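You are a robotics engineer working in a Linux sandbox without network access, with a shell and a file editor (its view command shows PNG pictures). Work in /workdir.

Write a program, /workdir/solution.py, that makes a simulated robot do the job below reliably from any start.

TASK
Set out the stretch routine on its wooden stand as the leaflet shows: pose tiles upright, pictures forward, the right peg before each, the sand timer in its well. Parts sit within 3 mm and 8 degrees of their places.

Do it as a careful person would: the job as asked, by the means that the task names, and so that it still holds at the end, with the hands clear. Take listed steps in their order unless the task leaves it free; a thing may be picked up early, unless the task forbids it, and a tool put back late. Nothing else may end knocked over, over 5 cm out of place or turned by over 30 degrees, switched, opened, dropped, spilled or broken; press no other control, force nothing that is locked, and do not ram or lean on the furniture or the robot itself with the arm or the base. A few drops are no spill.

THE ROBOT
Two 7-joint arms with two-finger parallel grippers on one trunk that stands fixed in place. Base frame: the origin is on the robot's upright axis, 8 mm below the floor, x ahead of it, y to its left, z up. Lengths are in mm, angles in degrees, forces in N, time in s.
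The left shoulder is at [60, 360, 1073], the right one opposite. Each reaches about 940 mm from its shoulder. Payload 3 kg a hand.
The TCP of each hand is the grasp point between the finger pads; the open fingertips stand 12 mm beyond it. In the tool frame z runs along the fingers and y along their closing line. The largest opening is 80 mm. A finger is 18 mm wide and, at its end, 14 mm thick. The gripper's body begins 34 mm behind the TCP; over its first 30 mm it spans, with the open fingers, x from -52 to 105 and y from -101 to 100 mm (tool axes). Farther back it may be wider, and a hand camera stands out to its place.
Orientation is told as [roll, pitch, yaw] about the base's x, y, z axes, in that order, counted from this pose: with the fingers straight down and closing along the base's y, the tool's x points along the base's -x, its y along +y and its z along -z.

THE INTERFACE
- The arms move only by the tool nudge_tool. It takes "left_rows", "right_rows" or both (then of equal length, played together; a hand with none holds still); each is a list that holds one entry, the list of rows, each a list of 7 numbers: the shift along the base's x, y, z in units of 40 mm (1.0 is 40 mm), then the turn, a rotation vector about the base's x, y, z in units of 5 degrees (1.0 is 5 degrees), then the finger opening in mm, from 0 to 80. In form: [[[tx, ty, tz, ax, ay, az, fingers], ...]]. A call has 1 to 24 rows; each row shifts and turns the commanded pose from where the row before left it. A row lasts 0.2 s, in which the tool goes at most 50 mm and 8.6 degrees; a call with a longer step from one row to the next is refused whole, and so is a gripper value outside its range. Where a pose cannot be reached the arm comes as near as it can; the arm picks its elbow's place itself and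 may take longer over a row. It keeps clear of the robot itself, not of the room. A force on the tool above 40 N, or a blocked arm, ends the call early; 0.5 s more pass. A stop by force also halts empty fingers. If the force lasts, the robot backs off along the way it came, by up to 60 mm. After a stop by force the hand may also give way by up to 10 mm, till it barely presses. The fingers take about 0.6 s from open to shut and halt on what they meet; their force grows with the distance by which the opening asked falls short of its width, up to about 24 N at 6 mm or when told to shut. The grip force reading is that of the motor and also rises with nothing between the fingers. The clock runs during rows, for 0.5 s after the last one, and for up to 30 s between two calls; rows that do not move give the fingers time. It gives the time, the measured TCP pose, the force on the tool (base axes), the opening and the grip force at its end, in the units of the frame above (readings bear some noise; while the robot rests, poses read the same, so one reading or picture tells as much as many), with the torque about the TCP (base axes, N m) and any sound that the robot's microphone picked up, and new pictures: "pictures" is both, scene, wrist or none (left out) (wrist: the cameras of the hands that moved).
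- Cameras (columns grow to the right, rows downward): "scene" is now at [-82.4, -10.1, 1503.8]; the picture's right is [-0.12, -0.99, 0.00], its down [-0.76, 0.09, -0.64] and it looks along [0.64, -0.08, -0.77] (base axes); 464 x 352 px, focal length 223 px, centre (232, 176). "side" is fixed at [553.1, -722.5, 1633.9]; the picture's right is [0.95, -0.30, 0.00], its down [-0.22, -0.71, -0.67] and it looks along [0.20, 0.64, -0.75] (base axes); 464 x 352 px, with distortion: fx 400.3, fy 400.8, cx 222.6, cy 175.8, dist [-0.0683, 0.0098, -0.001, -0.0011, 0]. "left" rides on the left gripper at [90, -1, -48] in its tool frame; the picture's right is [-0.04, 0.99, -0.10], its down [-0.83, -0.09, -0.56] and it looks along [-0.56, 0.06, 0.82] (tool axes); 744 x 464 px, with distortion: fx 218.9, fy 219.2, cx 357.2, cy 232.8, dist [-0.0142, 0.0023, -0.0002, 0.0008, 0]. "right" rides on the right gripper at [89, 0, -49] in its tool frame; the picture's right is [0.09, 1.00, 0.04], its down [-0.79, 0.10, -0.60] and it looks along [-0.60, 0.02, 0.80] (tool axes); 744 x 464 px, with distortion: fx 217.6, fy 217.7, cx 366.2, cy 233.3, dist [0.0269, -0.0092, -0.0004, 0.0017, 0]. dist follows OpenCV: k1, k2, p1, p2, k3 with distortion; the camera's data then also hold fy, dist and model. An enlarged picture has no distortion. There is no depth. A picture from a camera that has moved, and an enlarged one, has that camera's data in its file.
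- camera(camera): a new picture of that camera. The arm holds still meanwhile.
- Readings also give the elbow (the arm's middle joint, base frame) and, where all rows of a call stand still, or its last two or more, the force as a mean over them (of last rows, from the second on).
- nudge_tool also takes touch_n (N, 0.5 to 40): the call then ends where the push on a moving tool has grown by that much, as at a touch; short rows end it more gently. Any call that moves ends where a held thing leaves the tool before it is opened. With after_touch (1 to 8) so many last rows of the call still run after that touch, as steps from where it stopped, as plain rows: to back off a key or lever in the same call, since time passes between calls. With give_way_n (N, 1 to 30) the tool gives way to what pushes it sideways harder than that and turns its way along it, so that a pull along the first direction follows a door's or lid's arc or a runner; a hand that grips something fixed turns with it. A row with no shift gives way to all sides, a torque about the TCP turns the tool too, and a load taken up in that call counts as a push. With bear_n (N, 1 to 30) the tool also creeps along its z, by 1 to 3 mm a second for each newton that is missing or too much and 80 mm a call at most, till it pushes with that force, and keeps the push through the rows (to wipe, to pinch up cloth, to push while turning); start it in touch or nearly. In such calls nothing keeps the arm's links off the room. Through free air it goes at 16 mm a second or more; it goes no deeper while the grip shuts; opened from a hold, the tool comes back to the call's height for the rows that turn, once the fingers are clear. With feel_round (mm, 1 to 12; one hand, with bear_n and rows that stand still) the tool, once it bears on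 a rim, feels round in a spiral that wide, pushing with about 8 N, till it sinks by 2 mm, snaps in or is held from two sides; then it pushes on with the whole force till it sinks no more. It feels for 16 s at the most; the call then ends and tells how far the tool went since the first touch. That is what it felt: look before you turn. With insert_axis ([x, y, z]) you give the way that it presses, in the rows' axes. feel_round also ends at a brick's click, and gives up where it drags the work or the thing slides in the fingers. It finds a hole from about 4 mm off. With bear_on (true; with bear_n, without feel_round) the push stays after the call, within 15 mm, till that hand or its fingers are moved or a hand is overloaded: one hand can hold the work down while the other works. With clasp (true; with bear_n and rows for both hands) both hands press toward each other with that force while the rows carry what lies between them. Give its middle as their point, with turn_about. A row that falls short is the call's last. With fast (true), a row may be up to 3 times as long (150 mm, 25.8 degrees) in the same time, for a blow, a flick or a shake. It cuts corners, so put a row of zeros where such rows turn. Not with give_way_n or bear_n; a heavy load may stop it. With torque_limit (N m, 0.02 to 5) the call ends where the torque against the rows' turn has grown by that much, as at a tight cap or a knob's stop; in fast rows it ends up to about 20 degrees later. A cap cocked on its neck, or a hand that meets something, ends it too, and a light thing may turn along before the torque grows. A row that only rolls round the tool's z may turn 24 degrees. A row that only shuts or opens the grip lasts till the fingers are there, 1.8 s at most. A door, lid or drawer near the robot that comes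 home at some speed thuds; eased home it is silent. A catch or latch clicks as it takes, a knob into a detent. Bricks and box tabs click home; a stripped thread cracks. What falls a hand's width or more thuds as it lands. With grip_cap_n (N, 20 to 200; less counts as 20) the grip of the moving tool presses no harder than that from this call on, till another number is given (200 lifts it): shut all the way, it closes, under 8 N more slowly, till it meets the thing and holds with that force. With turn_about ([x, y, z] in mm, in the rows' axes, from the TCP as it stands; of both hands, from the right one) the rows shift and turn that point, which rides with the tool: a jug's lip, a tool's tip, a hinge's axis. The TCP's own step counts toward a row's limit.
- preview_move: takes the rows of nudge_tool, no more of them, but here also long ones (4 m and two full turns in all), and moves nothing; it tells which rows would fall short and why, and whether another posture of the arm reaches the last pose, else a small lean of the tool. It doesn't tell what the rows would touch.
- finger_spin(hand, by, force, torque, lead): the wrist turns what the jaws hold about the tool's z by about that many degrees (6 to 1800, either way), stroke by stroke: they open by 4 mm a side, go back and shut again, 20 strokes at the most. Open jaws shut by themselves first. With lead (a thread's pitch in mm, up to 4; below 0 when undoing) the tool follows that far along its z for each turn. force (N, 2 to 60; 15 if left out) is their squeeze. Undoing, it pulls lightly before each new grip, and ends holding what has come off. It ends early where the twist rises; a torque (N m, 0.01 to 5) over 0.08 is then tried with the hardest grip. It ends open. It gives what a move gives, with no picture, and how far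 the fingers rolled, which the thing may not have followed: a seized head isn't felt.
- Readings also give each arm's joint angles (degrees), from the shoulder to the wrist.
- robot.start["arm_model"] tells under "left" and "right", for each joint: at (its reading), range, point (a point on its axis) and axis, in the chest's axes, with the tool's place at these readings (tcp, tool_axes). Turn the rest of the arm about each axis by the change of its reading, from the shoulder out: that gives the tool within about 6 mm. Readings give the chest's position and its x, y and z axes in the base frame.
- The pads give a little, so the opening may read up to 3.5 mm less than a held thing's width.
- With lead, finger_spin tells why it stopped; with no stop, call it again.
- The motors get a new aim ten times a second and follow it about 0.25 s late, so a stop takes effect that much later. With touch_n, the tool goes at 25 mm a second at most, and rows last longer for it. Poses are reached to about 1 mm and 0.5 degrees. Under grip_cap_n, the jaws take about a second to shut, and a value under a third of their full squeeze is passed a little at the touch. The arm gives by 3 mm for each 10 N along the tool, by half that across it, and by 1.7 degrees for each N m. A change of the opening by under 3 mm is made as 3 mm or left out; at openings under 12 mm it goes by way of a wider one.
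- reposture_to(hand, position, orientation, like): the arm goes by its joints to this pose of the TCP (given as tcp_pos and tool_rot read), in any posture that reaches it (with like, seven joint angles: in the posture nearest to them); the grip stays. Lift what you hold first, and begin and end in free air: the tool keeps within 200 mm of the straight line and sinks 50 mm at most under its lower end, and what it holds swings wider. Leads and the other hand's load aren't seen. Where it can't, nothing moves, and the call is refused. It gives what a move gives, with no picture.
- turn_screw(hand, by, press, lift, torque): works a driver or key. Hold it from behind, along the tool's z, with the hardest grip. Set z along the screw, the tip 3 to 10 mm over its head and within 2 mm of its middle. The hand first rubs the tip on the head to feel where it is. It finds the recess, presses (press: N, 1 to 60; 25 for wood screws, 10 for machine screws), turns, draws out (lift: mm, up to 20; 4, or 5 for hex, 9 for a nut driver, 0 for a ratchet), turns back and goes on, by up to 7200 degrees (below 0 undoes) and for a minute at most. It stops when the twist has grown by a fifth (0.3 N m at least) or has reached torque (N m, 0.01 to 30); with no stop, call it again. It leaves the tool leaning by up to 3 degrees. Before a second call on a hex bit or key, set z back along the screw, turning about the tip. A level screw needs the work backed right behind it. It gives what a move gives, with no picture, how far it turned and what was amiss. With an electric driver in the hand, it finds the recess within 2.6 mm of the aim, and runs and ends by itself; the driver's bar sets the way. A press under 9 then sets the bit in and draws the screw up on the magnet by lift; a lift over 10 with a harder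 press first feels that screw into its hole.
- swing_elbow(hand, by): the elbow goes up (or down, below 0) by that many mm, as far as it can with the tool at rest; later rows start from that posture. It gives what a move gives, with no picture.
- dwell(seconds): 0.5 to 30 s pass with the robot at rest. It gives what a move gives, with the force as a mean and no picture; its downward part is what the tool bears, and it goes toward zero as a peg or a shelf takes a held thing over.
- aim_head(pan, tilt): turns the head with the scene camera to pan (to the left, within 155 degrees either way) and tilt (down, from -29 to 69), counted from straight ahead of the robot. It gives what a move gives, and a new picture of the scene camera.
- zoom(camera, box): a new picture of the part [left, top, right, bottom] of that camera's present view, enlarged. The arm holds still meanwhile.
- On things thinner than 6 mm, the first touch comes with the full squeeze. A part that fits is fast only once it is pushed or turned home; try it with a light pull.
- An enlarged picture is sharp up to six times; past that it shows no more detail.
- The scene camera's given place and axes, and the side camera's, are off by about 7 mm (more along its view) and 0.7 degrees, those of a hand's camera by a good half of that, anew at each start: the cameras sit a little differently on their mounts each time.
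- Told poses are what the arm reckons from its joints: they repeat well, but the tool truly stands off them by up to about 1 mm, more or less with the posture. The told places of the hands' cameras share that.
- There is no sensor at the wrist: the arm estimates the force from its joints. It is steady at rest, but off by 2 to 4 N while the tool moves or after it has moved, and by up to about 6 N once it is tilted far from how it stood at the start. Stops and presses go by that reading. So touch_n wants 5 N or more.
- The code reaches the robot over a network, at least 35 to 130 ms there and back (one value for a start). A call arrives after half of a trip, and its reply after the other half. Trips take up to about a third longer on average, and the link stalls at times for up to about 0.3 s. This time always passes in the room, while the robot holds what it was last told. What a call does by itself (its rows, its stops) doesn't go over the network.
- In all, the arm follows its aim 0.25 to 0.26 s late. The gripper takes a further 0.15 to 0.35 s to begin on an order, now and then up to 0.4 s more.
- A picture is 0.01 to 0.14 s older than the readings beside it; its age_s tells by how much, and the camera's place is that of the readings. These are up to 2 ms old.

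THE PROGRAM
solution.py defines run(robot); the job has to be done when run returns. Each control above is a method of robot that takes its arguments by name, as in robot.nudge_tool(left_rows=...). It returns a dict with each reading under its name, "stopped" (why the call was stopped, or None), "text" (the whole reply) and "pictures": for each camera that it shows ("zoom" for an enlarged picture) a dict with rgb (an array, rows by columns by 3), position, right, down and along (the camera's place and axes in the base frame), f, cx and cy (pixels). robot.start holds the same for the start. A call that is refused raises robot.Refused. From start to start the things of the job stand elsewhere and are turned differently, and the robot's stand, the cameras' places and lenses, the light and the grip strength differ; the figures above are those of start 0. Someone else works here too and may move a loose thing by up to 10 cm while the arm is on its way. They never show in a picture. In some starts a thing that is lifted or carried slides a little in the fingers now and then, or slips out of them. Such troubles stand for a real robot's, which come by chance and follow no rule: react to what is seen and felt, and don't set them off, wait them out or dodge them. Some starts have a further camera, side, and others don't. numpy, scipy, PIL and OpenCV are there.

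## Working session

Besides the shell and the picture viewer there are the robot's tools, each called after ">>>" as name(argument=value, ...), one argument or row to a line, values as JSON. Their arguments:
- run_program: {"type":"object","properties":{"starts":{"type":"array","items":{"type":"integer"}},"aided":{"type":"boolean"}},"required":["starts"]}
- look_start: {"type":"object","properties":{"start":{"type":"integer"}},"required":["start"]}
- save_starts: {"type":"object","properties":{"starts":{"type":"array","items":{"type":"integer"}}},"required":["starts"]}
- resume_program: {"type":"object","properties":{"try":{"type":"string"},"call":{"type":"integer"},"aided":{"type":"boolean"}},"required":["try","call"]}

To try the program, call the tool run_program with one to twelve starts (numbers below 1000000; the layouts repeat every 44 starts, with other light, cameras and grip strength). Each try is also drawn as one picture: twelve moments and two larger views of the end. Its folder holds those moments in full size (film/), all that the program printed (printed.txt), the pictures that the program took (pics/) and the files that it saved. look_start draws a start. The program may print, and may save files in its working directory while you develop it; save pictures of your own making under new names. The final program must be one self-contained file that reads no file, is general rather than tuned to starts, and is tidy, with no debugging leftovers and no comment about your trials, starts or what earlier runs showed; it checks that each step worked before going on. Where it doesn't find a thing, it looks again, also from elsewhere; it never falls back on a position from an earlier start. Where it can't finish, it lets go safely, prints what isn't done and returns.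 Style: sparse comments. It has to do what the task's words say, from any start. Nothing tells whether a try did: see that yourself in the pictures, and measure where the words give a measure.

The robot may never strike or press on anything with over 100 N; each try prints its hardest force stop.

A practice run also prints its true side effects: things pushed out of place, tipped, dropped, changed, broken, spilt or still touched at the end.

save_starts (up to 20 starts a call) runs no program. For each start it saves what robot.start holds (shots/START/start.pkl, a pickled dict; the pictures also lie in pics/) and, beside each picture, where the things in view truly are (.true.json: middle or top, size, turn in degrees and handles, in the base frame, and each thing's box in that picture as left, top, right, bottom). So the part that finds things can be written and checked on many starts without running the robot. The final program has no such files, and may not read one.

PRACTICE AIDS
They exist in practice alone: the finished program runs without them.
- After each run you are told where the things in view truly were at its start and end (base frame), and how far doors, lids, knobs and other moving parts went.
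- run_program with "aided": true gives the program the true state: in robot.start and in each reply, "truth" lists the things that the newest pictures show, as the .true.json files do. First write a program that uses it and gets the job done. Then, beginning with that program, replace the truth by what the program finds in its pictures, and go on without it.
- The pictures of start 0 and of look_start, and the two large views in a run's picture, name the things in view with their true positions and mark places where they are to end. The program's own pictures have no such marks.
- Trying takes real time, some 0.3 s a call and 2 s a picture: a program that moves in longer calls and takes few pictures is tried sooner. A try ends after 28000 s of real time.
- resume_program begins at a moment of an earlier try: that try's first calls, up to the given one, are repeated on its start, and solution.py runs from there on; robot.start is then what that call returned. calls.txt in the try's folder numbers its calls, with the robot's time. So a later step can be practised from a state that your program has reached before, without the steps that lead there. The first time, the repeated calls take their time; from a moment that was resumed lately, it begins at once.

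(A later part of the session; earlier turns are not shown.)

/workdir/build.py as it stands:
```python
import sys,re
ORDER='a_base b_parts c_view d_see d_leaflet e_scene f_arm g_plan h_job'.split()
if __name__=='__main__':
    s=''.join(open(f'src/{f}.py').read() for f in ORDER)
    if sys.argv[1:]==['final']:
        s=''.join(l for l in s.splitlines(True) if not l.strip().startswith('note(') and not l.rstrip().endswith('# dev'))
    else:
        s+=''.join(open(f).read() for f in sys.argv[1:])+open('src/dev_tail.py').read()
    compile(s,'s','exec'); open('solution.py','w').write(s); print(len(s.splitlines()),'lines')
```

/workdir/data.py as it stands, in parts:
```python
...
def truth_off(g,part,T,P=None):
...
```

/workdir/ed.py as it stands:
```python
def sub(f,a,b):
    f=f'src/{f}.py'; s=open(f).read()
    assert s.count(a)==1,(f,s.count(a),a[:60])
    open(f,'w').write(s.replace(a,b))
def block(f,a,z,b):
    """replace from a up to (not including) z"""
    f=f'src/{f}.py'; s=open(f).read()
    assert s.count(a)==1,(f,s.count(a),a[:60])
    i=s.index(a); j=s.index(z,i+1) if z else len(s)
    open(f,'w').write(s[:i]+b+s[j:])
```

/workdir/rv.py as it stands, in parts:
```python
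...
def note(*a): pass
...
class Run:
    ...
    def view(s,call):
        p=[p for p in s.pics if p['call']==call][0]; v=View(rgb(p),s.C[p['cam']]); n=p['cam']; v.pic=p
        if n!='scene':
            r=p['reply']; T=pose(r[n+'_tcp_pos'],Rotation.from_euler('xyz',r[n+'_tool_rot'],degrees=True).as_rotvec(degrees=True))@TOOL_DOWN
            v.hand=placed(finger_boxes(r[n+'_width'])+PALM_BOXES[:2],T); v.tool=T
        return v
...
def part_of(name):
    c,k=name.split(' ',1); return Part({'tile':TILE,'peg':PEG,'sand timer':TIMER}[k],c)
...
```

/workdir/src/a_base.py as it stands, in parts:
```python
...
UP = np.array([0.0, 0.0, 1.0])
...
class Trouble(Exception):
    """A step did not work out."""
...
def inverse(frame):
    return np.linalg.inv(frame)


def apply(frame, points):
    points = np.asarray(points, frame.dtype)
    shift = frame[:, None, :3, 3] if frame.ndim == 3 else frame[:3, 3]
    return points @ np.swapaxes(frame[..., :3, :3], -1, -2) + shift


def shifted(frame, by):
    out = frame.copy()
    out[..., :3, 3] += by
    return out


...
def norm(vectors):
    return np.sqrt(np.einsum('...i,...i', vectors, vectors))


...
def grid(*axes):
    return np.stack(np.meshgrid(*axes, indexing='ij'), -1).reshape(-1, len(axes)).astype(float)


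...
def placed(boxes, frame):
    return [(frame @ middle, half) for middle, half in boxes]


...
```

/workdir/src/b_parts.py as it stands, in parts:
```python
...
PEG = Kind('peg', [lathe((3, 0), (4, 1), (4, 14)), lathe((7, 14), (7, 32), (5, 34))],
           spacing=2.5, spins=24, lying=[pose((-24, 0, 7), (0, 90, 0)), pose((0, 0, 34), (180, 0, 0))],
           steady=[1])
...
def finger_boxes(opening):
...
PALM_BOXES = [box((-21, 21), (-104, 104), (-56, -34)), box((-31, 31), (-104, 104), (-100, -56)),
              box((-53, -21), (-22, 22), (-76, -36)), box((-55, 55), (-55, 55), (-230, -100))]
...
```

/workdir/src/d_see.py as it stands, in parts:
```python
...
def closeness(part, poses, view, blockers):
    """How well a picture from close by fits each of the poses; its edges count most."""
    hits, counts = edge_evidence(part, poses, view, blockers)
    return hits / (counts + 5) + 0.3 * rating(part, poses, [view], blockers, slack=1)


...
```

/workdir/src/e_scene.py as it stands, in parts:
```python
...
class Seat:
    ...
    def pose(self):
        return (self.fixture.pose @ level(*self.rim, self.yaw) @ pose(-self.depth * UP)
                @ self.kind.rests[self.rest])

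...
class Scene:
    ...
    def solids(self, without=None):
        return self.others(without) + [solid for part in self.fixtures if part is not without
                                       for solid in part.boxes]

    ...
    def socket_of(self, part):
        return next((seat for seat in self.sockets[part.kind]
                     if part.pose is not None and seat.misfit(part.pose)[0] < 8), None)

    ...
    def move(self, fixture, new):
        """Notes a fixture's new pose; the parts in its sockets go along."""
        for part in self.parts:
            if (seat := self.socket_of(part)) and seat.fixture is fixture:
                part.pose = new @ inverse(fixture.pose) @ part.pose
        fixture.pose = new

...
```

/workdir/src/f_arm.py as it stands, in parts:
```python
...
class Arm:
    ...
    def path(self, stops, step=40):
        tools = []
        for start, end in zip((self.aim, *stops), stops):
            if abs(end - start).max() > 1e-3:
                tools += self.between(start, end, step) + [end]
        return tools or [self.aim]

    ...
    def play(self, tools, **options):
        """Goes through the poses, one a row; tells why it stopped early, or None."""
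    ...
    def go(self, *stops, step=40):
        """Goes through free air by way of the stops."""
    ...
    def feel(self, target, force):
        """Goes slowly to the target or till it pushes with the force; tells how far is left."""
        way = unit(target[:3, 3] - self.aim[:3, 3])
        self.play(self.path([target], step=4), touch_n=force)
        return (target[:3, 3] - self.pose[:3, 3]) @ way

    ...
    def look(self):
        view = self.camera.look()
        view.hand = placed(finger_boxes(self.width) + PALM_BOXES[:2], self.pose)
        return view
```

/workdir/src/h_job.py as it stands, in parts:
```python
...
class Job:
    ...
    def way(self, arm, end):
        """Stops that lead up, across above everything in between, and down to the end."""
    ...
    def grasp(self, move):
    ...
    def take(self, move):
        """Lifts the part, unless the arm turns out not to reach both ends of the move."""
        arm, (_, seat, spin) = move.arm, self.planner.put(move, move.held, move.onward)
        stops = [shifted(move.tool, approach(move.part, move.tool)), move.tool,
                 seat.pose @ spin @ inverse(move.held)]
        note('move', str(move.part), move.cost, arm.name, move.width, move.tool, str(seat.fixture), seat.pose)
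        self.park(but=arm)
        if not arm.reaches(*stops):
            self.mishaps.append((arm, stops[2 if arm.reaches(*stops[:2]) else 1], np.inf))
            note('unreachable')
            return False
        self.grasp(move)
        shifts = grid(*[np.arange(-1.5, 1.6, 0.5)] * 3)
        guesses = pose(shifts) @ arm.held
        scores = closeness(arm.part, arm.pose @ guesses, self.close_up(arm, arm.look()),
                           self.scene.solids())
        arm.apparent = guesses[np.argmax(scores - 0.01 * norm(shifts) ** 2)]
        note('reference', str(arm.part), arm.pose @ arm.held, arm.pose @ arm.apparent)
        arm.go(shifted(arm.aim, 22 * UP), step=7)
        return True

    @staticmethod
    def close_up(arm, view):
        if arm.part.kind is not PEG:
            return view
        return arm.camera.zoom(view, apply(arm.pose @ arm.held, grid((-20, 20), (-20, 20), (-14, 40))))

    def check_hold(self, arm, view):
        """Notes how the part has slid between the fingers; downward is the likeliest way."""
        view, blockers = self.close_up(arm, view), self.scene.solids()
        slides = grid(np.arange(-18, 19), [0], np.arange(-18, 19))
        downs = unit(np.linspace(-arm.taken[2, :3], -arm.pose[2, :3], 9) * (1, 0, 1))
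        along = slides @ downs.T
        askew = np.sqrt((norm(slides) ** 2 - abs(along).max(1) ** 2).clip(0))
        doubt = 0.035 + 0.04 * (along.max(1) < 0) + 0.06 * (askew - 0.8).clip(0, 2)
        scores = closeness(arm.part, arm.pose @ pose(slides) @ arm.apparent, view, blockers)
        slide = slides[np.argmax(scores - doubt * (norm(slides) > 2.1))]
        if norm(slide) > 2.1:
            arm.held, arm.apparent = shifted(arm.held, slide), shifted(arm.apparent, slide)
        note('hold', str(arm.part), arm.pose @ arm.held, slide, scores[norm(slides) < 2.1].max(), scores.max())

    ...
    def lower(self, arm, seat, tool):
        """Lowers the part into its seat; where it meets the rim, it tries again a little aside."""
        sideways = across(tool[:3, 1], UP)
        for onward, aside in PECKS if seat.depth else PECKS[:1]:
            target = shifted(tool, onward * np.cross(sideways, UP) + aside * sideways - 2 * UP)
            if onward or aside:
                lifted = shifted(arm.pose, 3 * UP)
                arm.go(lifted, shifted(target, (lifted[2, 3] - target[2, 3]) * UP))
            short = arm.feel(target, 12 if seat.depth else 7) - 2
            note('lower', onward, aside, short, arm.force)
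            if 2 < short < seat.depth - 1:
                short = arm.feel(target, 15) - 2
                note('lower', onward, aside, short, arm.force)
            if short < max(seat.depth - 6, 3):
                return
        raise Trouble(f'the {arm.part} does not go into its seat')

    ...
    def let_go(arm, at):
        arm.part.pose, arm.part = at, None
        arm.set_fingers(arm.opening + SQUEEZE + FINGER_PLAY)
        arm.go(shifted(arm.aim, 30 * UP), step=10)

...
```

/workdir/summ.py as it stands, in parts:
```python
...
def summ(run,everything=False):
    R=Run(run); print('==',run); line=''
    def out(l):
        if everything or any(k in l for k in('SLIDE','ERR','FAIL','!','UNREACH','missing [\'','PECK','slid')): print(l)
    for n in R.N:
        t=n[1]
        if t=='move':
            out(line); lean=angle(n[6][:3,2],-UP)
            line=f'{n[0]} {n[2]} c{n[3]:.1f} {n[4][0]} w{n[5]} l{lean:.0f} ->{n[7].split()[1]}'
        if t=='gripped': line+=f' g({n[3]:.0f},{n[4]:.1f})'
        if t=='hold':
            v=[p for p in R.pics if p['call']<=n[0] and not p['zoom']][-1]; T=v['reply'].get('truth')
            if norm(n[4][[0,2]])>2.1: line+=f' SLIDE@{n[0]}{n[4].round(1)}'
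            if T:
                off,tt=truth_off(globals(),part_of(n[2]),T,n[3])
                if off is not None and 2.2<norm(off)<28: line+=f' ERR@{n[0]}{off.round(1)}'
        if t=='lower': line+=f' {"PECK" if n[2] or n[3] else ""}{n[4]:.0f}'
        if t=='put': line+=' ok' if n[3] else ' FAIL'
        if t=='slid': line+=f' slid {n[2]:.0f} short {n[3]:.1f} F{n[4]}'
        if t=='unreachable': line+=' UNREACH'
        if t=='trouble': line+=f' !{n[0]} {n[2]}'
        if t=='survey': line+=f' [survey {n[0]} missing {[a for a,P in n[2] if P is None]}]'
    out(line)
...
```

View /workdir/tmp/a.png

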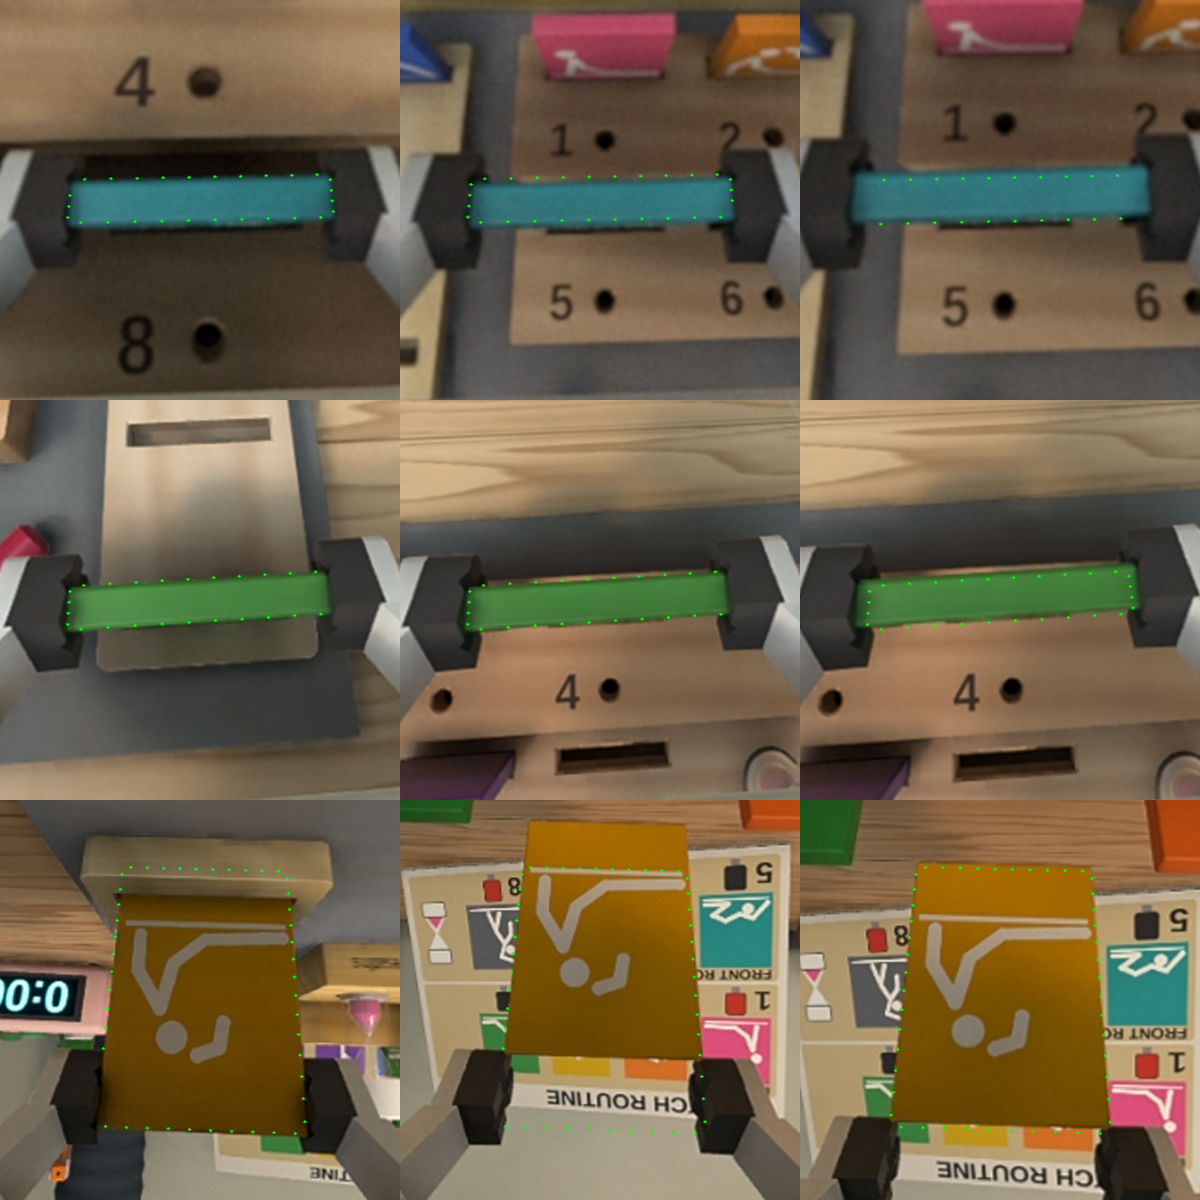

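```bash
cd /workdir && cat > tmp/e5.py <<'EOF'
import sys; sys.path.insert(0,'.')
from ed import *
sub('f_arm','placed(finger_boxes(self.width) + PALM_BOXES[:2], self.pose)','placed(finger_boxes(self.width + 4) + PALM_BOXES[:2], self.pose)')
sub('h_job','''        arm.go(shifted(arm.aim, 22 * UP), step=7)
        return True
''','''        arm.go(shifted(arm.aim, 22 * UP), step=7)
        self.check_hold(arm, arm.look())
        pads, before = (apply(inverse(held), 3 * UP) for held in (arm.held, move.held))
        if norm(pads - before) > 5 and (abs(pads - arm.part.kind.heart) > arm.part.kind.half).any():
            note('regrip')
            arm.feel(shifted(arm.taken, -2 * UP), 7)
            self.let_go(arm, origin)
            if not self.scene.socket_of(move.part):
                raise Trouble(f'the {move.part} had slid to the fingertips and was put back')
        return bool(arm.part)
''')
sub('h_job','''        self.grasp(move)
        shifts''','''        self.grasp(move)
        origin = arm.pose @ arm.held
        shifts''')
sub('h_job','"""Lifts the part, unless the arm turns out not to reach both ends of the move."""','"""Lifts the part, unless the arm cannot reach both ends of the move or the hold is poor."""')
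sub('h_job','''            if short < max(seat.depth - 6, 3):
                return
''','''            if short < -1.2:
                short += arm.feel(shifted(target, -18 * UP), 7) - 18
                note('lower', onward, aside, short, arm.force)
            if short < max(seat.depth - 6, 3):
                return
''')
sub('h_job','slides = grid(np.arange(-18, 19), [0], np.arange(-18, 19))','slides = grid(np.arange(-22, 23), [0], np.arange(-22, 23))')
EOF
sleep 420; cat tmp/o1; python tmp/e5.py; sed -i "s/finger_boxes(r\[n+'_width'\])/finger_boxes(r[n+'_width']+4)/" rv.py
```

```text
[(('peg', 'ok'), 107), (('peg', 'open'), 3), (('peg', 'socket'), 60), (('sand timer', 'ok'), 14), (('sand timer', 'socket'), 6), (('tile', 'ok'), 152), (('tile', 'open'), 10), (('tile', 'socket'), 53)] max t 25.43442416191101
301 s14 peg at [-74. 108.   7.] X608 up [-0.9 -0.4  0. ]  open 1
373 s18 peg at [ -1. 112.  31.] X810 up [ 0.6 -0.8  0. ] r0>rac1:9.3 wPr25>str0:4.5 wPl30>3:1.1 wPl8>rac1:11.5 wPl25>str0:4.7 wPl30>7:1.1 open 1
377 s18 peg at [-57.  13.   7.] X765 up [-0.1 -1.   0. ] rPl30>6:1.1 open 1
172 s8 tile at [ 62. 214.  37.] X905 up [ 0.8 -0.1  0.6]  open 1
183 s9 tile at [197.  24.  -3.] X846 up [1. 0. 0.]  open 1
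184 s9 tile at [ 141. -233.    8.] X771 up [-1.   0.1 -0.2]  open 1
219 s11 tile at [ 137. -264.    8.] X892 up [-1.  -0.1 -0.3]  open 1
262 s13 tile at [189. 149.  -3.] X985 up [1. 0. 0.]  open 1
310 s15 tile at [125. 251.  10.] X840 up [-0.9  0.  -0.4]  open 1
366 s18 tile at [ 128. -251.    9.] X978 up [ 0.9 -0.  -0.3]  open 1
384 s18 tile at [ 83. 259.  16.] X878 up [ 1. -0.  0.]  open 1
39 s2 tile at [ 61. 230.  36.] X781 up [0.8 0.3 0.5]  open 1
99 s5 tile at [175. 126.  -3.] X929 up [1. 0. 0.]  open 1
```

```bash
cd /workdir && cat > tmp/t15.py <<'EOF'
import sys,time; sys.path.insert(0,'.')
from rv import *
import rv
from multiprocessing import Pool
class A: pass
def one(run):
  R=Run(run); out=[]; j=Job.__new__(Job); j.scene=Scene(R.stand); j.close_up=lambda a,v:v; got=[]; rv.note=lambda *a: got.append(a)
  for n in R.N:
    if n[1]=='reference':
        v=R.view(n[0]); a=A(); a.part=part_of(n[2]); a.held=inverse(v.tool)@n[3]; a.taken=v.tool
        shifts=grid(*[np.arange(-1.5,1.6,.5)]*3); g=pose(shifts)@a.held
        a.apparent=g[np.argmax(closeness(a.part,v.tool@g,v,j.scene.solids())-0.01*norm(shifts)**2)]
    if n[1]=='hold':
        v=R.view(n[0]); a.pose=v.tool; t=time.time(); j.check_hold(a,v); g=got[-1]
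        T=[p for p in R.pics if p['call']<=n[0] and not p['zoom']][-1]['reply'].get('truth'); off=truth_off(vars(rv),a.part,T,g[2])[0] if T else None
        if norm(g[3])>2.1 or (off is not None and 3<norm(off)<28): out.append(f'{run}:{n[0]} {n[2]} {g[3]} {g[4]:.2f} {g[5]:.2f} off {off} {time.time()-t:.1f}s')
  return '\n'.join(out)
with Pool(2) as P: print(*filter(None,P.map(one,sys.argv[1:],1)),sep='\n')
EOF
OMP_NUM_THREADS=1 python tmp/t15.py 013_start{0,2,7,8,13,18}
```

```text
013_start0:267 grey tile [0. 0. 2.] 0.78 0.82 off [ 1.1  -1.32  3.08] 0.2s
013_start0:269 grey tile [0. 0. 3.] 0.70 0.76 off [ 1.08 -0.7   0.48] 0.2s
013_start7:79 pink tile [-5.  0.  7.] 0.62 0.85 off [-1.43 -0.18 -0.17] 0.2s
013_start13:513 yellow tile [10.  0. 14.] 0.71 0.95 off [ 2.2  -0.35  0.59] 0.1s
013_start18:150 pink tile [-1.  0.  2.] 0.78 0.87 off [-0.34  0.15 -2.71] 0.2s
013_start18:152 pink tile [-1.  0.  0.] 0.85 0.85 off [-0.44  0.4  -3.11] 0.2s
013_start18:227 green tile [-5.  0.  2.] 0.80 0.85 off [-0.45  0.01 -6.06] 0.1s
013_start18:229 green tile [-1.  0.  0.] 0.79 0.81 off [-0.95  0.54 -5.66] 0.1s
013_start18:603 red peg [-2.  0.  1.] 0.77 0.82 off [-0.37  0.54 -2.7 ] 0.2s
```

```bash
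cd /workdir && cat > tmp/e6.py <<'EOF'
import sys; sys.path.insert(0,'.')
from ed import *
sub('h_job','''            note('regrip')
''','''            note('regrip')
            self.mishaps.append((arm, move.tool, 0.3))
''')
EOF
python tmp/e6.py; cat > tmp/x_drop.py <<'EOF'


_line_up = Job.line_up
def line_up(self, arm, seat, spin):
    if not hasattr(self, 'dice'):
        self.dice, self.drops = np.random.default_rng(int(abs(self.robot.start['left_tcp_pos'][0]) * 10)), 0
    if self.dice.random() < (0.25 if arm.part.kind is not PEG else 0.15) and self.drops < 4:
        self.drops += 1
        tool = seat.pose @ spin @ inverse(arm.held)
        path = arm.path(self.way(arm, shifted(tool, (seat.depth + 20) * UP))[:2])
        dist = norm(np.array(path)[:, :3, 3] - arm.taken[:3, 3])
        k = max(1, min(np.argmax(dist >= min(self.dice.uniform(35, 130), dist.max())) - 1, len(path) - 2))
        arm.play(path[:k])
        note('dropping', str(arm.part))
        opening, part, arm.part = arm.opening, arm.part, None
        arm.opening = min(opening + 16, 80)
        arm.play(path[k:k + 3])
        arm.opening, arm.part = opening, part
        arm.play([arm.aim] * 2)
    return _line_up(self, arm, seat, spin)
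Job.line_up = line_up
EOF
python build.py tmp/x_drop.py; sed -i "s/        if t=='unreachable'/        if t=='regrip': line+=' !REGRIP'\n        if t=='dropping': line+=' (drop)'\n        if t=='unreachable'/" summ.py
```

```text
1689 lines
```

>>> run_program(
  starts=[45,47,49,50,54,55,56,59],
  aided=true,
)

```text
start 45: the program ran to its end; ended at 1195 s after 710 calls; force stops 0; side effects: none; picture: runs/014_start45/film.png
truly, at the start (base frame, mm): cobra pose tile middle [552.0, -268.0, 850.0], turned -96.0 degrees; left twist pose tile middle [786.0, 216.0, 850.0], turned 83.0 degrees; right twist pose tile middle [601.0, 234.0, 850.0], turned 86.0 degrees; half plank pose tile middle [663.0, 228.0, 850.0], turned -96.0 degrees; child pose tile middle [676.0, -280.0, 850.0], turned 84.0 degrees; down dog pose tile middle [614.0, -274.0, 850.0], turned 84.0 degrees; tall kneeling pose tile middle [724.0, 222.0, 850.0], turned -96.0 degrees; side bend pose tile middle [737.0, -286.0, 850.0], turned 84.0 degrees; breath peg middle [537.0, 117.0, 813.0], turned -81.0 degrees; breath peg middle [567.0, 5.0, 832.0], turned -132.0 degrees; breath peg middle [558.0, -78.0, 832.0], turned 0.0 degrees; breath peg middle [562.0, 160.0, 828.0], turned -83.0 degrees; breath peg middle [550.0, -162.0, 832.0], turned 57.0 degrees; breath peg middle [554.0, -120.0, 832.0], turned -110.0 degrees; breath peg middle [571.0, 47.0, 832.0], turned -164.0 degrees; breath peg middle [563.0, -36.0, 832.0], turned 105.0 degrees
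truly, at the end (base frame, mm): cobra pose tile middle [785.0, 109.0, 883.0], turned -96.0 degrees; left twist pose tile middle [777.0, 36.0, 883.0], turned -96.0 degrees; right twist pose tile middle [770.0, -38.0, 883.0], turned -95.0 degrees; half plank pose tile middle [763.0, -112.0, 883.0], turned -96.0 degrees; child pose tile middle [721.0, 115.0, 855.0], turned -96.0 degrees; down dog pose tile middle [714.0, 41.0, 855.0], turned -95.0 degrees; tall kneeling pose tile middle [706.0, -32.0, 855.0], turned -96.0 degrees; side bend pose tile middle [699.0, -107.0, 855.0], turned -96.0 degrees; breath peg middle [520.0, 145.0, 809.0], turned -69.0 degrees; breath peg middle [675.0, -30.0, 838.0], turned -144.0 degrees; breath peg middle [745.0, 38.0, 866.0], turned -3.0 degrees; breath peg middle [689.0, 118.0, 838.0], turned -68.0 degrees; breath peg middle [731.0, -109.0, 866.0], turned 54.0 degrees; breath peg middle [753.0, 112.0, 866.0], turned -115.0 degrees; breath peg middle [738.0, -36.0, 866.0], turned -175.0 degrees; breath peg middle [682.0, 45.0, 838.0], turned 104.0 degrees
the orange tile has slipped out of the fingers
the green tile has slipped out of the fingers
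the green tile has slipped out of the fingers
the green tile has slipped out of the fingers
the blue tile has slipped out of the fingers
the red peg does not seem to be where it was
not done: the red peg is not in its place
real 1281 in calls 1036 cpu 167

start 47: the program ran to its end; ended at 1136 s after 663 calls; force stops 0; side effects: none; picture: runs/014_start47/film.png
truly, at the start (base frame, mm): cobra pose tile middle [824.0, -301.0, 855.0], turned 90.0 degrees; left twist pose tile middle [638.0, -301.0, 855.0], turned -90.0 degrees; right twist pose tile middle [640.0, 203.0, 855.0], turned -90.0 degrees; half plank pose tile middle [764.0, 203.0, 855.0], turned -90.0 degrees; child pose tile middle [826.0, 203.0, 855.0], turned -90.0 degrees; down dog pose tile middle [762.0, -301.0, 855.0], turned -90.0 degrees; tall kneeling pose tile middle [702.0, 203.0, 855.0], turned 90.0 degrees; side bend pose tile middle [700.0, -301.0, 855.0], turned 90.0 degrees; breath peg middle [627.0, 56.0, 837.0], turned -169.0 degrees; breath peg middle [627.0, -70.0, 837.0], turned 107.0 degrees; breath peg middle [626.0, -154.0, 837.0], turned 140.0 degrees; breath peg middle [618.0, 134.0, 833.0], turned -149.0 degrees; breath peg middle [626.0, -112.0, 837.0], turned 128.0 degrees; breath peg middle [626.0, -196.0, 837.0], turned -94.0 degrees; breath peg middle [627.0, 14.0, 837.0], turned -90.0 degrees; breath peg middle [627.0, -28.0, 837.0], turned -65.0 degrees
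truly, at the end (base frame, mm): cobra pose tile middle [834.0, 96.0, 888.0], turned -90.0 degrees; left twist pose tile middle [834.0, 21.0, 888.0], turned -90.0 degrees; right twist pose tile middle [834.0, -52.0, 888.0], turned -91.0 degrees; half plank pose tile middle [834.0, -126.0, 888.0], turned -90.0 degrees; child pose tile middle [770.0, 96.0, 860.0], turned -90.0 degrees; down dog pose tile middle [770.0, 22.0, 860.0], turned -91.0 degrees; tall kneeling pose tile middle [660.0, 300.0, 811.0], turned -92.0 degrees; side bend pose tile middle [769.0, -126.0, 860.0], turned -90.0 degrees; breath peg middle [737.0, -126.0, 843.0], turned -173.0 degrees; breath peg middle [802.0, 21.0, 871.0], turned 106.0 degrees; breath peg middle [801.0, -52.0, 871.0], turned 141.0 degrees; breath peg middle [738.0, 96.0, 843.0], turned -148.0 degrees; breath peg middle [801.0, -126.0, 871.0], turned 143.0 degrees; breath peg middle [802.0, 96.0, 871.0], turned -95.0 degrees; breath peg middle [738.0, -52.0, 843.0], turned -87.0 degrees; breath peg middle [738.0, 22.0, 843.0], turned -65.0 degrees
the purple tile has slipped out of the fingers
the purple tile has slipped out of the fingers
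the black peg has slipped out of the fingers
the purple tile has slipped out of the fingers
not done: the purple tile is not in its place
real 1177 in calls 950 cpu 150

start 49: the program ran to its end; ended at 2910 s after 1500 calls; force stops 0; side effects: rt child is still touched; picture: runs/014_start49/film.png
truly, at the start (base frame, mm): cobra pose tile middle [784.0, -340.0, 846.0], turned -90.0 degrees; left twist pose tile middle [723.0, 165.0, 846.0], turned -90.0 degrees; right twist pose tile middle [847.0, 164.0, 846.0], turned 90.0 degrees; half plank pose tile middle [722.0, -339.0, 846.0], turned -90.0 degrees; child pose tile middle [846.0, -340.0, 846.0], turned -90.0 degrees; down dog pose tile middle [660.0, -339.0, 846.0], turned 91.0 degrees; tall kneeling pose tile middle [785.0, 164.0, 846.0], turned -90.0 degrees; side bend pose tile middle [661.0, 165.0, 846.0], turned 90.0 degrees; breath peg middle [649.0, 18.0, 828.0], turned 178.0 degrees; breath peg middle [649.0, -66.0, 828.0], turned -90.0 degrees; breath peg middle [648.0, -108.0, 828.0], turned 13.0 degrees; breath peg middle [682.0, 84.0, 824.0], turned 169.0 degrees; breath peg middle [648.0, -150.0, 828.0], turned -90.0 degrees; breath peg middle [684.0, -223.0, 814.0], turned 83.0 degrees; breath peg middle [649.0, -24.0, 828.0], turned -90.0 degrees; breath peg middle [648.0, -192.0, 828.0], turned -111.0 degrees
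truly, at the end (base frame, mm): cobra pose tile middle [864.0, 17.0, 885.0], turned -92.0 degrees; left twist pose tile middle [861.0, -50.0, 879.0], turned -92.0 degrees; right twist pose tile middle [857.0, -374.0, 824.0], turned -2.0 degrees; half plank pose tile middle [924.0, -343.0, 807.0], turned 160.0 degrees; child pose tile middle [788.0, 56.0, 867.0], turned -90.0 degrees; down dog pose tile middle [789.0, -90.0, 851.0], turned -92.0 degrees; tall kneeling pose tile middle [787.0, 163.0, 846.0], turned -90.0 degrees; side bend pose tile middle [663.0, 163.0, 846.0], turned 90.0 degrees; breath peg middle [650.0, 17.0, 828.0], turned 177.0 degrees; breath peg middle [650.0, -67.0, 828.0], turned -90.0 degrees; breath peg middle [649.0, -109.0, 828.0], turned 15.0 degrees; breath peg middle [683.0, 82.0, 824.0], turned 169.0 degrees; breath peg middle [649.0, -151.0, 828.0], turned -90.0 degrees; breath peg middle [684.0, -225.0, 814.0], turned 83.0 degrees; breath peg middle [650.0, -25.0, 828.0], turned -90.0 degrees; breath peg middle [649.0, -193.0, 828.0], turned -105.0 degrees
the pink tile has slipped out of the fingers
the pink tile has slipped out of the fingers
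the yellow tile has slipped out of the fingers
the blue tile has slipped out of the fingers
the blue tile has slipped out of the fingers
the hand met something on its way to the pink tile
the hand met something on its way to the pink tile
the yellow tile has slipped out of the fingers
the teal tile does not go into its seat
the right arm did not get there: out of reach
the teal tile does not seem to be where it was
the left arm did not get there: out of reach
the white sand timer does not seem to be where it was
the hand met something on its way to the blue tile
the hand met something on its way to the blue tile
the hand met something on its way to the blue tile
the hand met something on its way to the blue tile
the blue tile does not go into its seat
the blue tile does not go into its seat
CRASH Traceback (most recent call last):
  File "solution.py", line 1683, in run
    _run(Rec())
    ~~~~^^^^^^^
  File "solution.py", line 1622, in run
    stage()
    ~~~~~^^
  File "solution.py", line 1608, in set_out
    while steps < 90 and self.step():
                         ~~~~~~~~~^^
  File "solution.py", line 1588, in step
    self.put(move)
    ~~~~~~~~^^^^^^
  File "solution.py", line 1467, in put
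    self.lower(arm, seat, self.line_up(arm, seat, spin))
    ~~~~~~~~~~^^^^^^^^^^^^^^^^^^^^^^^^^^^^^^^^^^^^^^^^^^
  File "solution.py", line 1447, in lower
    arm.go(lifted, shifted(target, (lifted[2, 3] - target[2, 3]) * UP))
    ~~~~~~^^^^^^^^^^^^^^^^^^^^^^^^^^^^^^^^^^^^^^^^^^^^^^^^^^^^^^^^^^^^^
  File "solution.py", line 929, in go
    if stopped := self.play(self.path(stops, step)):
                  ~~~~~~~~~^^^^^^^^^^^^^^^^^^^^^^^^
  File "solution.py", line 910, in play
    reply = self.robot.nudge_tool(**self.rows(batch), **options)
  File "solution.py", line 1671, in call
    if len(log) > 1500: raise RuntimeError('too many calls')
                        ^^^^^^^^^^^^^^^^^^^^^^^^^^^^^^^^^^^^
RuntimeError: too many calls

real 4887 in calls 3924 cpu 820

start 50: the program ran to its end; ended at 1621 s after 967 calls; force stops 1, the hardest at 45 N; side effects: none; picture: runs/014_start50/film.png
truly, at the start (base frame, mm): cobra pose tile middle [687.0, 299.0, 842.0], turned 92.0 degrees; left twist pose tile middle [763.0, -203.0, 842.0], turned 92.0 degrees; right twist pose tile middle [825.0, -201.0, 842.0], turned -88.0 degrees; half plank pose tile middle [749.0, 301.0, 842.0], turned 92.0 degrees; child pose tile middle [887.0, -200.0, 842.0], turned -88.0 degrees; down dog pose tile middle [811.0, 302.0, 842.0], turned 92.0 degrees; tall kneeling pose tile middle [873.0, 304.0, 842.0], turned -88.0 degrees; side bend pose tile middle [701.0, -205.0, 842.0], turned 92.0 degrees; breath peg middle [679.0, 152.0, 824.0], turned -88.0 degrees; breath peg middle [705.0, 68.0, 820.0], turned 178.0 degrees; breath peg middle [685.0, -58.0, 824.0], turned -88.0 degrees; breath peg middle [716.0, 179.0, 810.0], turned 93.0 degrees; breath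 peg middle [684.0, -16.0, 824.0], turned -88.0 degrees; breath peg middle [686.0, -100.0, 824.0], turned -88.0 degrees; breath peg middle [680.0, 110.0, 824.0], turned -88.0 degrees; breath peg middle [700.0, 26.0, 824.0], turned -124.0 degrees
truly, at the end (base frame, mm): cobra pose tile middle [885.0, 197.0, 875.0], turned -88.0 degrees; left twist pose tile middle [887.0, 123.0, 875.0], turned -88.0 degrees; right twist pose tile middle [889.0, 49.0, 875.0], turned -88.0 degrees; half plank pose tile middle [891.0, -24.0, 875.0], turned -88.0 degrees; child pose tile middle [821.0, 195.0, 847.0], turned -89.0 degrees; down dog pose tile middle [823.0, 121.0, 847.0], turned -88.0 degrees; tall kneeling pose tile middle [825.0, 47.0, 847.0], turned -89.0 degrees; side bend pose tile middle [827.0, -26.0, 847.0], turned -88.0 degrees; breath peg middle [791.0, 121.0, 830.0], turned -137.0 degrees; breath peg middle [857.0, 49.0, 858.0], turned 169.0 degrees; breath peg middle [855.0, 122.0, 858.0], turned -90.0 degrees; breath peg middle [789.0, 194.0, 830.0], turned 122.0 degrees; breath peg middle [860.0, -25.0, 858.0], turned -91.0 degrees; breath peg middle [853.0, 196.0, 858.0], turned -90.0 degrees; breath peg middle [793.0, 47.0, 830.0], turned -87.0 degrees; breath peg middle [795.0, -27.0, 830.0], turned -108.0 degrees
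the pink tile has slipped out of the fingers
the yellow tile has slipped out of the fingers
the green tile has slipped out of the fingers
the left arm did not get there: stopped in row 4 (left hand): the force on the tool passed its limit at 45 N (the readings are from after the stop); the commanded pose is now the measured one
the left arm did not get there: stopped in row 3 (left hand): the arm was blocked (forearm on something outside); the commanded pose is now the measured one
real 2039 in calls 1711 cpu 237

start 54: the program ran to its end; ended at 1158 s after 723 calls; force stops 0; side effects: none; picture: runs/014_start54/film.png
truly, at the start (base frame, mm): cobra pose tile middle [728.0, 221.0, 841.0], turned 86.0 degrees; left twist pose tile middle [666.0, 226.0, 841.0], turned -94.0 degrees; right twist pose tile middle [632.0, -277.0, 841.0], turned -94.0 degrees; half plank pose tile middle [570.0, -273.0, 841.0], turned 86.0 degrees; child pose tile middle [694.0, -282.0, 841.0], turned 86.0 degrees; down dog pose tile middle [756.0, -286.0, 841.0], turned 86.0 degrees; tall kneeling pose tile middle [790.0, 217.0, 841.0], turned 86.0 degrees; side bend pose tile middle [604.0, 230.0, 841.0], turned 86.0 degrees; breath peg middle [577.0, 0.0, 823.0], turned 26.0 degrees; breath peg middle [582.0, 84.0, 823.0], turned 101.0 degrees; breath peg middle [568.0, -126.0, 823.0], turned 98.0 degrees; breath peg middle [585.0, 126.0, 823.0], turned 46.0 degrees; breath peg middle [565.0, -168.0, 823.0], turned 135.0 degrees; breath peg middle [571.0, -84.0, 823.0], turned -162.0 degrees; breath peg middle [580.0, 42.0, 823.0], turned -157.0 degrees; breath peg middle [574.0, -42.0, 823.0], turned 92.0 degrees
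truly, at the end (base frame, mm): cobra pose tile middle [792.0, 110.0, 874.0], turned -93.0 degrees; left twist pose tile middle [786.0, 37.0, 874.0], turned -94.0 degrees; right twist pose tile middle [781.0, -38.0, 874.0], turned -94.0 degrees; half plank pose tile middle [777.0, -112.0, 874.0], turned -94.0 degrees; child pose tile middle [728.0, 114.0, 846.0], turned -94.0 degrees; down dog pose tile middle [723.0, 41.0, 846.0], turned -94.0 degrees; tall kneeling pose tile middle [800.0, 217.0, 819.0], turned 111.0 degrees; side bend pose tile middle [713.0, -107.0, 846.0], turned -94.0 degrees; breath peg middle [759.0, 112.0, 857.0], turned 22.0 degrees; breath peg middle [754.0, 38.0, 857.0], turned 101.0 degrees; breath peg middle [686.0, -31.0, 829.0], turned 98.0 degrees; breath peg middle [695.0, 116.0, 829.0], turned 44.0 degrees; breath peg middle [744.0, -110.0, 857.0], turned 133.0 degrees; breath peg middle [690.0, 42.0, 829.0], turned -160.0 degrees; breath peg middle [749.0, -36.0, 857.0], turned -156.0 degrees; breath peg middle [681.0, -105.0, 829.0], turned -32.0 degrees
the purple tile has slipped out of the fingers
the grey tile has slipped out of the fingers
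the red peg has slipped out of the fingers
the red peg does not seem to be where it was
the red peg has slipped out of the fingers
not done: the purple tile is not in its place
real 1156 in calls 969 cpu 143

start 55: the program ran to its end; ended at 1551 s after 877 calls; force stops 0; side effects: none; picture: runs/014_start55/film.png
truly, at the start (base frame, mm): cobra pose tile middle [662.0, -121.0, 857.0], turned -84.0 degrees; left twist pose tile middle [847.0, -101.0, 857.0], turned -84.0 degrees; right twist pose tile middle [669.0, 386.0, 857.0], turned -84.0 degrees; half plank pose tile middle [792.0, 400.0, 857.0], turned -84.0 degrees; child pose tile middle [723.0, -115.0, 857.0], turned 96.0 degrees; down dog pose tile middle [607.0, 380.0, 857.0], turned -84.0 degrees; tall kneeling pose tile middle [785.0, -108.0, 857.0], turned -84.0 degrees; side bend pose tile middle [730.0, 393.0, 857.0], turned 96.0 degrees; breath peg middle [616.0, 190.0, 839.0], turned -62.0 degrees; breath peg middle [611.0, 232.0, 839.0], turned 128.0 degrees; breath peg middle [634.0, 23.0, 839.0], turned 71.0 degrees; breath peg middle [631.0, 266.0, 835.0], turned 105.0 degrees; breath peg middle [620.0, 149.0, 839.0], turned 104.0 degrees; breath peg middle [629.0, 65.0, 839.0], turned -73.0 degrees; breath peg middle [638.0, -18.0, 839.0], turned 107.0 degrees; breath peg middle [625.0, 107.0, 839.0], turned 64.0 degrees
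truly, at the end (base frame, mm): cobra pose tile middle [812.0, 294.0, 890.0], turned -84.0 degrees; left twist pose tile middle [821.0, 221.0, 890.0], turned -84.0 degrees; right twist pose tile middle [829.0, 147.0, 890.0], turned -84.0 degrees; half plank pose tile middle [837.0, 74.0, 890.0], turned -84.0 degrees; child pose tile middle [749.0, 288.0, 862.0], turned -84.0 degrees; down dog pose tile middle [757.0, 215.0, 862.0], turned -85.0 degrees; tall kneeling pose tile middle [765.0, 141.0, 862.0], turned -84.0 degrees; side bend pose tile middle [773.0, 67.0, 862.0], turned -84.0 degrees; breath peg middle [725.0, 210.0, 845.0], turned -44.0 degrees; breath peg middle [789.0, 218.0, 873.0], turned 128.0 degrees; breath peg middle [733.0, 137.0, 845.0], turned 109.0 degrees; breath peg middle [717.0, 284.0, 845.0], turned -88.0 degrees; breath peg middle [804.0, 70.0, 873.0], turned 114.0 degrees; breath peg middle [780.0, 291.0, 873.0], turned -74.0 degrees; breath peg middle [797.0, 144.0, 873.0], turned 120.0 degrees; breath peg middle [741.0, 64.0, 845.0], turned 90.0 degrees
the orange tile has slipped out of the fingers
the left arm did not get there: out of reach
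the orange tile has slipped out of the fingers
the orange tile has slipped out of the fingers
the white peg has slipped out of the fingers
the white peg does not seem to be where it was
the orange tile has slipped out of the fingers
real 1945 in calls 1590 cpu 257

start 56: the program ran to its end; ended at 1720 s after 1059 calls; force stops 0; side effects: none; picture: runs/014_start56/film.png
truly, at the start (base frame, mm): cobra pose tile middle [845.0, -278.0, 844.0], turned 92.0 degrees; left twist pose tile middle [721.0, -282.0, 844.0], turned -88.0 degrees; right twist pose tile middle [830.0, 226.0, 844.0], turned 92.0 degrees; half plank pose tile middle [907.0, -276.0, 844.0], turned 92.0 degrees; child pose tile middle [706.0, 222.0, 844.0], turned 92.0 degrees; down dog pose tile middle [892.0, 228.0, 844.0], turned 92.0 degrees; tall kneeling pose tile middle [783.0, -280.0, 844.0], turned 92.0 degrees; side bend pose tile middle [768.0, 224.0, 844.0], turned -88.0 degrees; breath peg middle [697.0, 117.0, 826.0], turned -133.0 degrees; breath peg middle [701.0, -9.0, 826.0], turned 98.0 degrees; breath peg middle [704.0, -135.0, 826.0], turned 67.0 degrees; breath peg middle [700.0, 33.0, 826.0], turned -12.0 degrees; breath peg middle [703.0, -93.0, 826.0], turned 90.0 degrees; breath peg middle [706.0, -177.0, 826.0], turned 41.0 degrees; breath peg middle [698.0, 75.0, 826.0], turned -13.0 degrees; breath peg middle [702.0, -51.0, 826.0], turned -163.0 degrees
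truly, at the end (base frame, mm): cobra pose tile middle [904.0, 121.0, 877.0], turned -89.0 degrees; left twist pose tile middle [906.0, 47.0, 877.0], turned -88.0 degrees; right twist pose tile middle [1003.0, -24.0, 800.0], turned 94.0 degrees; half plank pose tile middle [910.0, -101.0, 877.0], turned -88.0 degrees; child pose tile middle [840.0, 119.0, 849.0], turned -88.0 degrees; down dog pose tile middle [842.0, 45.0, 849.0], turned -88.0 degrees; tall kneeling pose tile middle [844.0, -29.0, 849.0], turned -88.0 degrees; side bend pose tile middle [847.0, -103.0, 849.0], turned -89.0 degrees; breath peg middle [814.0, -104.0, 832.0], turned -124.0 degrees; breath peg middle [874.0, 46.0, 860.0], turned 102.0 degrees; breath peg middle [812.0, -30.0, 832.0], turned 66.0 degrees; breath peg middle [878.0, -102.0, 860.0], turned -9.0 degrees; breath peg middle [807.0, 118.0, 832.0], turned -13.0 degrees; breath peg middle [810.0, 44.0, 832.0], turned 45.0 degrees; breath peg middle [876.0, -28.0, 860.0], turned -10.0 degrees; breath peg middle [872.0, 120.0, 860.0], turned -159.0 degrees
the pink tile has slipped out of the fingers
the pink tile has slipped out of the fingers
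the yellow tile has slipped out of the fingers
the green tile has slipped out of the fingers
the right arm did not get there: out of reach
the black peg has slipped out of the fingers
the black peg has slipped out of the fingers
not done: the yellow tile is not in its place
real 2078 in calls 1788 cpu 205

start 59: the program ran to its end; ended at 2885 s after 1500 calls; force stops 0; side effects: none; picture: runs/014_start59/film.png
truly, at the start (base frame, mm): cobra pose tile middle [734.0, -196.0, 857.0], turned -84.0 degrees; left twist pose tile middle [746.0, 312.0, 857.0], turned -84.0 degrees; right twist pose tile middle [858.0, -183.0, 857.0], turned -84.0 degrees; half plank pose tile middle [622.0, 300.0, 857.0], turned -84.0 degrees; child pose tile middle [796.0, -189.0, 857.0], turned -84.0 degrees; down dog pose tile middle [808.0, 318.0, 857.0], turned -84.0 degrees; tall kneeling pose tile middle [684.0, 306.0, 857.0], turned -84.0 degrees; side bend pose tile middle [673.0, -202.0, 857.0], turned -84.0 degrees; breath peg middle [625.0, 152.0, 839.0], turned -84.0 degrees; breath peg middle [634.0, 69.0, 839.0], turned -84.0 degrees; breath peg middle [646.0, -57.0, 839.0], turned -84.0 degrees; breath peg middle [646.0, 230.0, 825.0], turned 144.0 degrees; breath peg middle [642.0, -15.0, 839.0], turned -84.0 degrees; breath peg middle [670.0, -83.0, 835.0], turned 33.0 degrees; breath peg middle [629.0, 110.0, 839.0], turned -84.0 degrees; breath peg middle [660.0, 29.0, 835.0], turned -112.0 degrees
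truly, at the end (base frame, mm): cobra pose tile middle [793.0, 209.0, 890.0], turned -84.0 degrees; left twist pose tile middle [801.0, 135.0, 890.0], turned -84.0 degrees; right twist pose tile middle [809.0, 62.0, 890.0], turned -84.0 degrees; half plank pose tile middle [816.0, -11.0, 890.0], turned -84.0 degrees; child pose tile middle [729.0, 202.0, 862.0], turned -84.0 degrees; down dog pose tile middle [737.0, 129.0, 862.0], turned -83.0 degrees; tall kneeling pose tile middle [746.0, 55.0, 862.0], turned -84.0 degrees; side bend pose tile middle [753.0, -18.0, 862.0], turned -85.0 degrees; breath peg middle [738.0, 221.0, 849.0], turned 6.0 degrees; breath peg middle [769.0, 132.0, 873.0], turned -83.0 degrees; breath peg middle [777.0, 59.0, 873.0], turned -70.0 degrees; breath peg middle [698.0, 199.0, 845.0], turned -9.0 degrees; breath peg middle [771.0, -23.0, 877.0], turned -138.0 degrees; breath peg middle [706.0, 126.0, 845.0], turned -111.0 degrees; breath peg middle [587.0, 106.0, 831.0], turned -83.0 degrees; breath peg middle [761.0, 206.0, 873.0], turned -113.0 degrees
the yellow tile has slipped out of the fingers
the white peg has slipped out of the fingers
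the yellow tile has slipped out of the fingers
the yellow tile has slipped out of the fingers
the white peg has slipped out of the fingers
the white peg has slipped out of the fingers
the white peg has slipped out of the fingers
the white peg has slipped out of the fingers
the white peg has slipped out of the fingers
the hand met something on its way to the white peg
the white peg has slipped out of the fingers
the white peg has slipped out of the fingers
the white peg has slipped out of the fingers
the white peg has slipped out of the fingers
the white peg has slipped out of the fingers
the white peg has slipped out of the fingers
the white peg has slipped out of the fingers
the white peg has slipped out of the fingers
the white peg has slipped out of the fingers
the white peg has slipped out of the fingers
the white peg has slipped out of the fingers
the white peg has slipped out of the fingers
the white sand timer does not seem to be where it was
the red peg does not seem to be where it was
the white peg has slipped out of the fingers
the white peg has slipped out of the fingers
the white peg has slipped out of the fingers
CRASH Traceback (most recent call last):
  File "solution.py", line 1683, in run
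    _run(Rec())
    ~~~~^^^^^^^
  File "solution.py", line 1622, in run
    stage()
    ~~~~~^^
  File "solution.py", line 1606, in set_out
    self.survey(retry=idle)
    ~~~~~~~~~~~^^^^^^^^^^^^
  File "solution.py", line 1305, in survey
    views += self.head_views(scene.mat.pose)
             ~~~~~~~~~~~~~~~^^^^^^^^^^^^^^^^
  File "solution.py", line 1253, in head_views
    self.park()
    ~~~~~~~~~^^
  File "solution.py", line 1230, in park
    arm.unwind()
    ~~~~~~~~~~^^
  File "solution.py", line 956, in unwind
    self.read(self.robot.reposture_to(hand=self.name, position=self.rest[:3, 3].tolist(),
              ~~~~~~~~~~~~~~~~~~~~~~~^^^^^^^^^^^^^^^^^^^^^^^^^^^^^^^^^^^^^^^^^^^^^^^^^^^^
                                      orientation=[0, 0, -90 * self.side], like=REST_JOINTS))
                                      ^^^^^^^^^^^^^^^^^^^^^^^^^^^^^^^^^^^^^^^^^^^^^^^^^^^^^^
  File "solution.py", line 1671, in call
    if len(log) > 1500: raise RuntimeError('too many calls')
                        ^^^^^^^^^^^^^^^^^^^^^^^^^^^^^^^^^^^^
RuntimeError: too many calls

real 3833 in calls 2841 cpu 869
```

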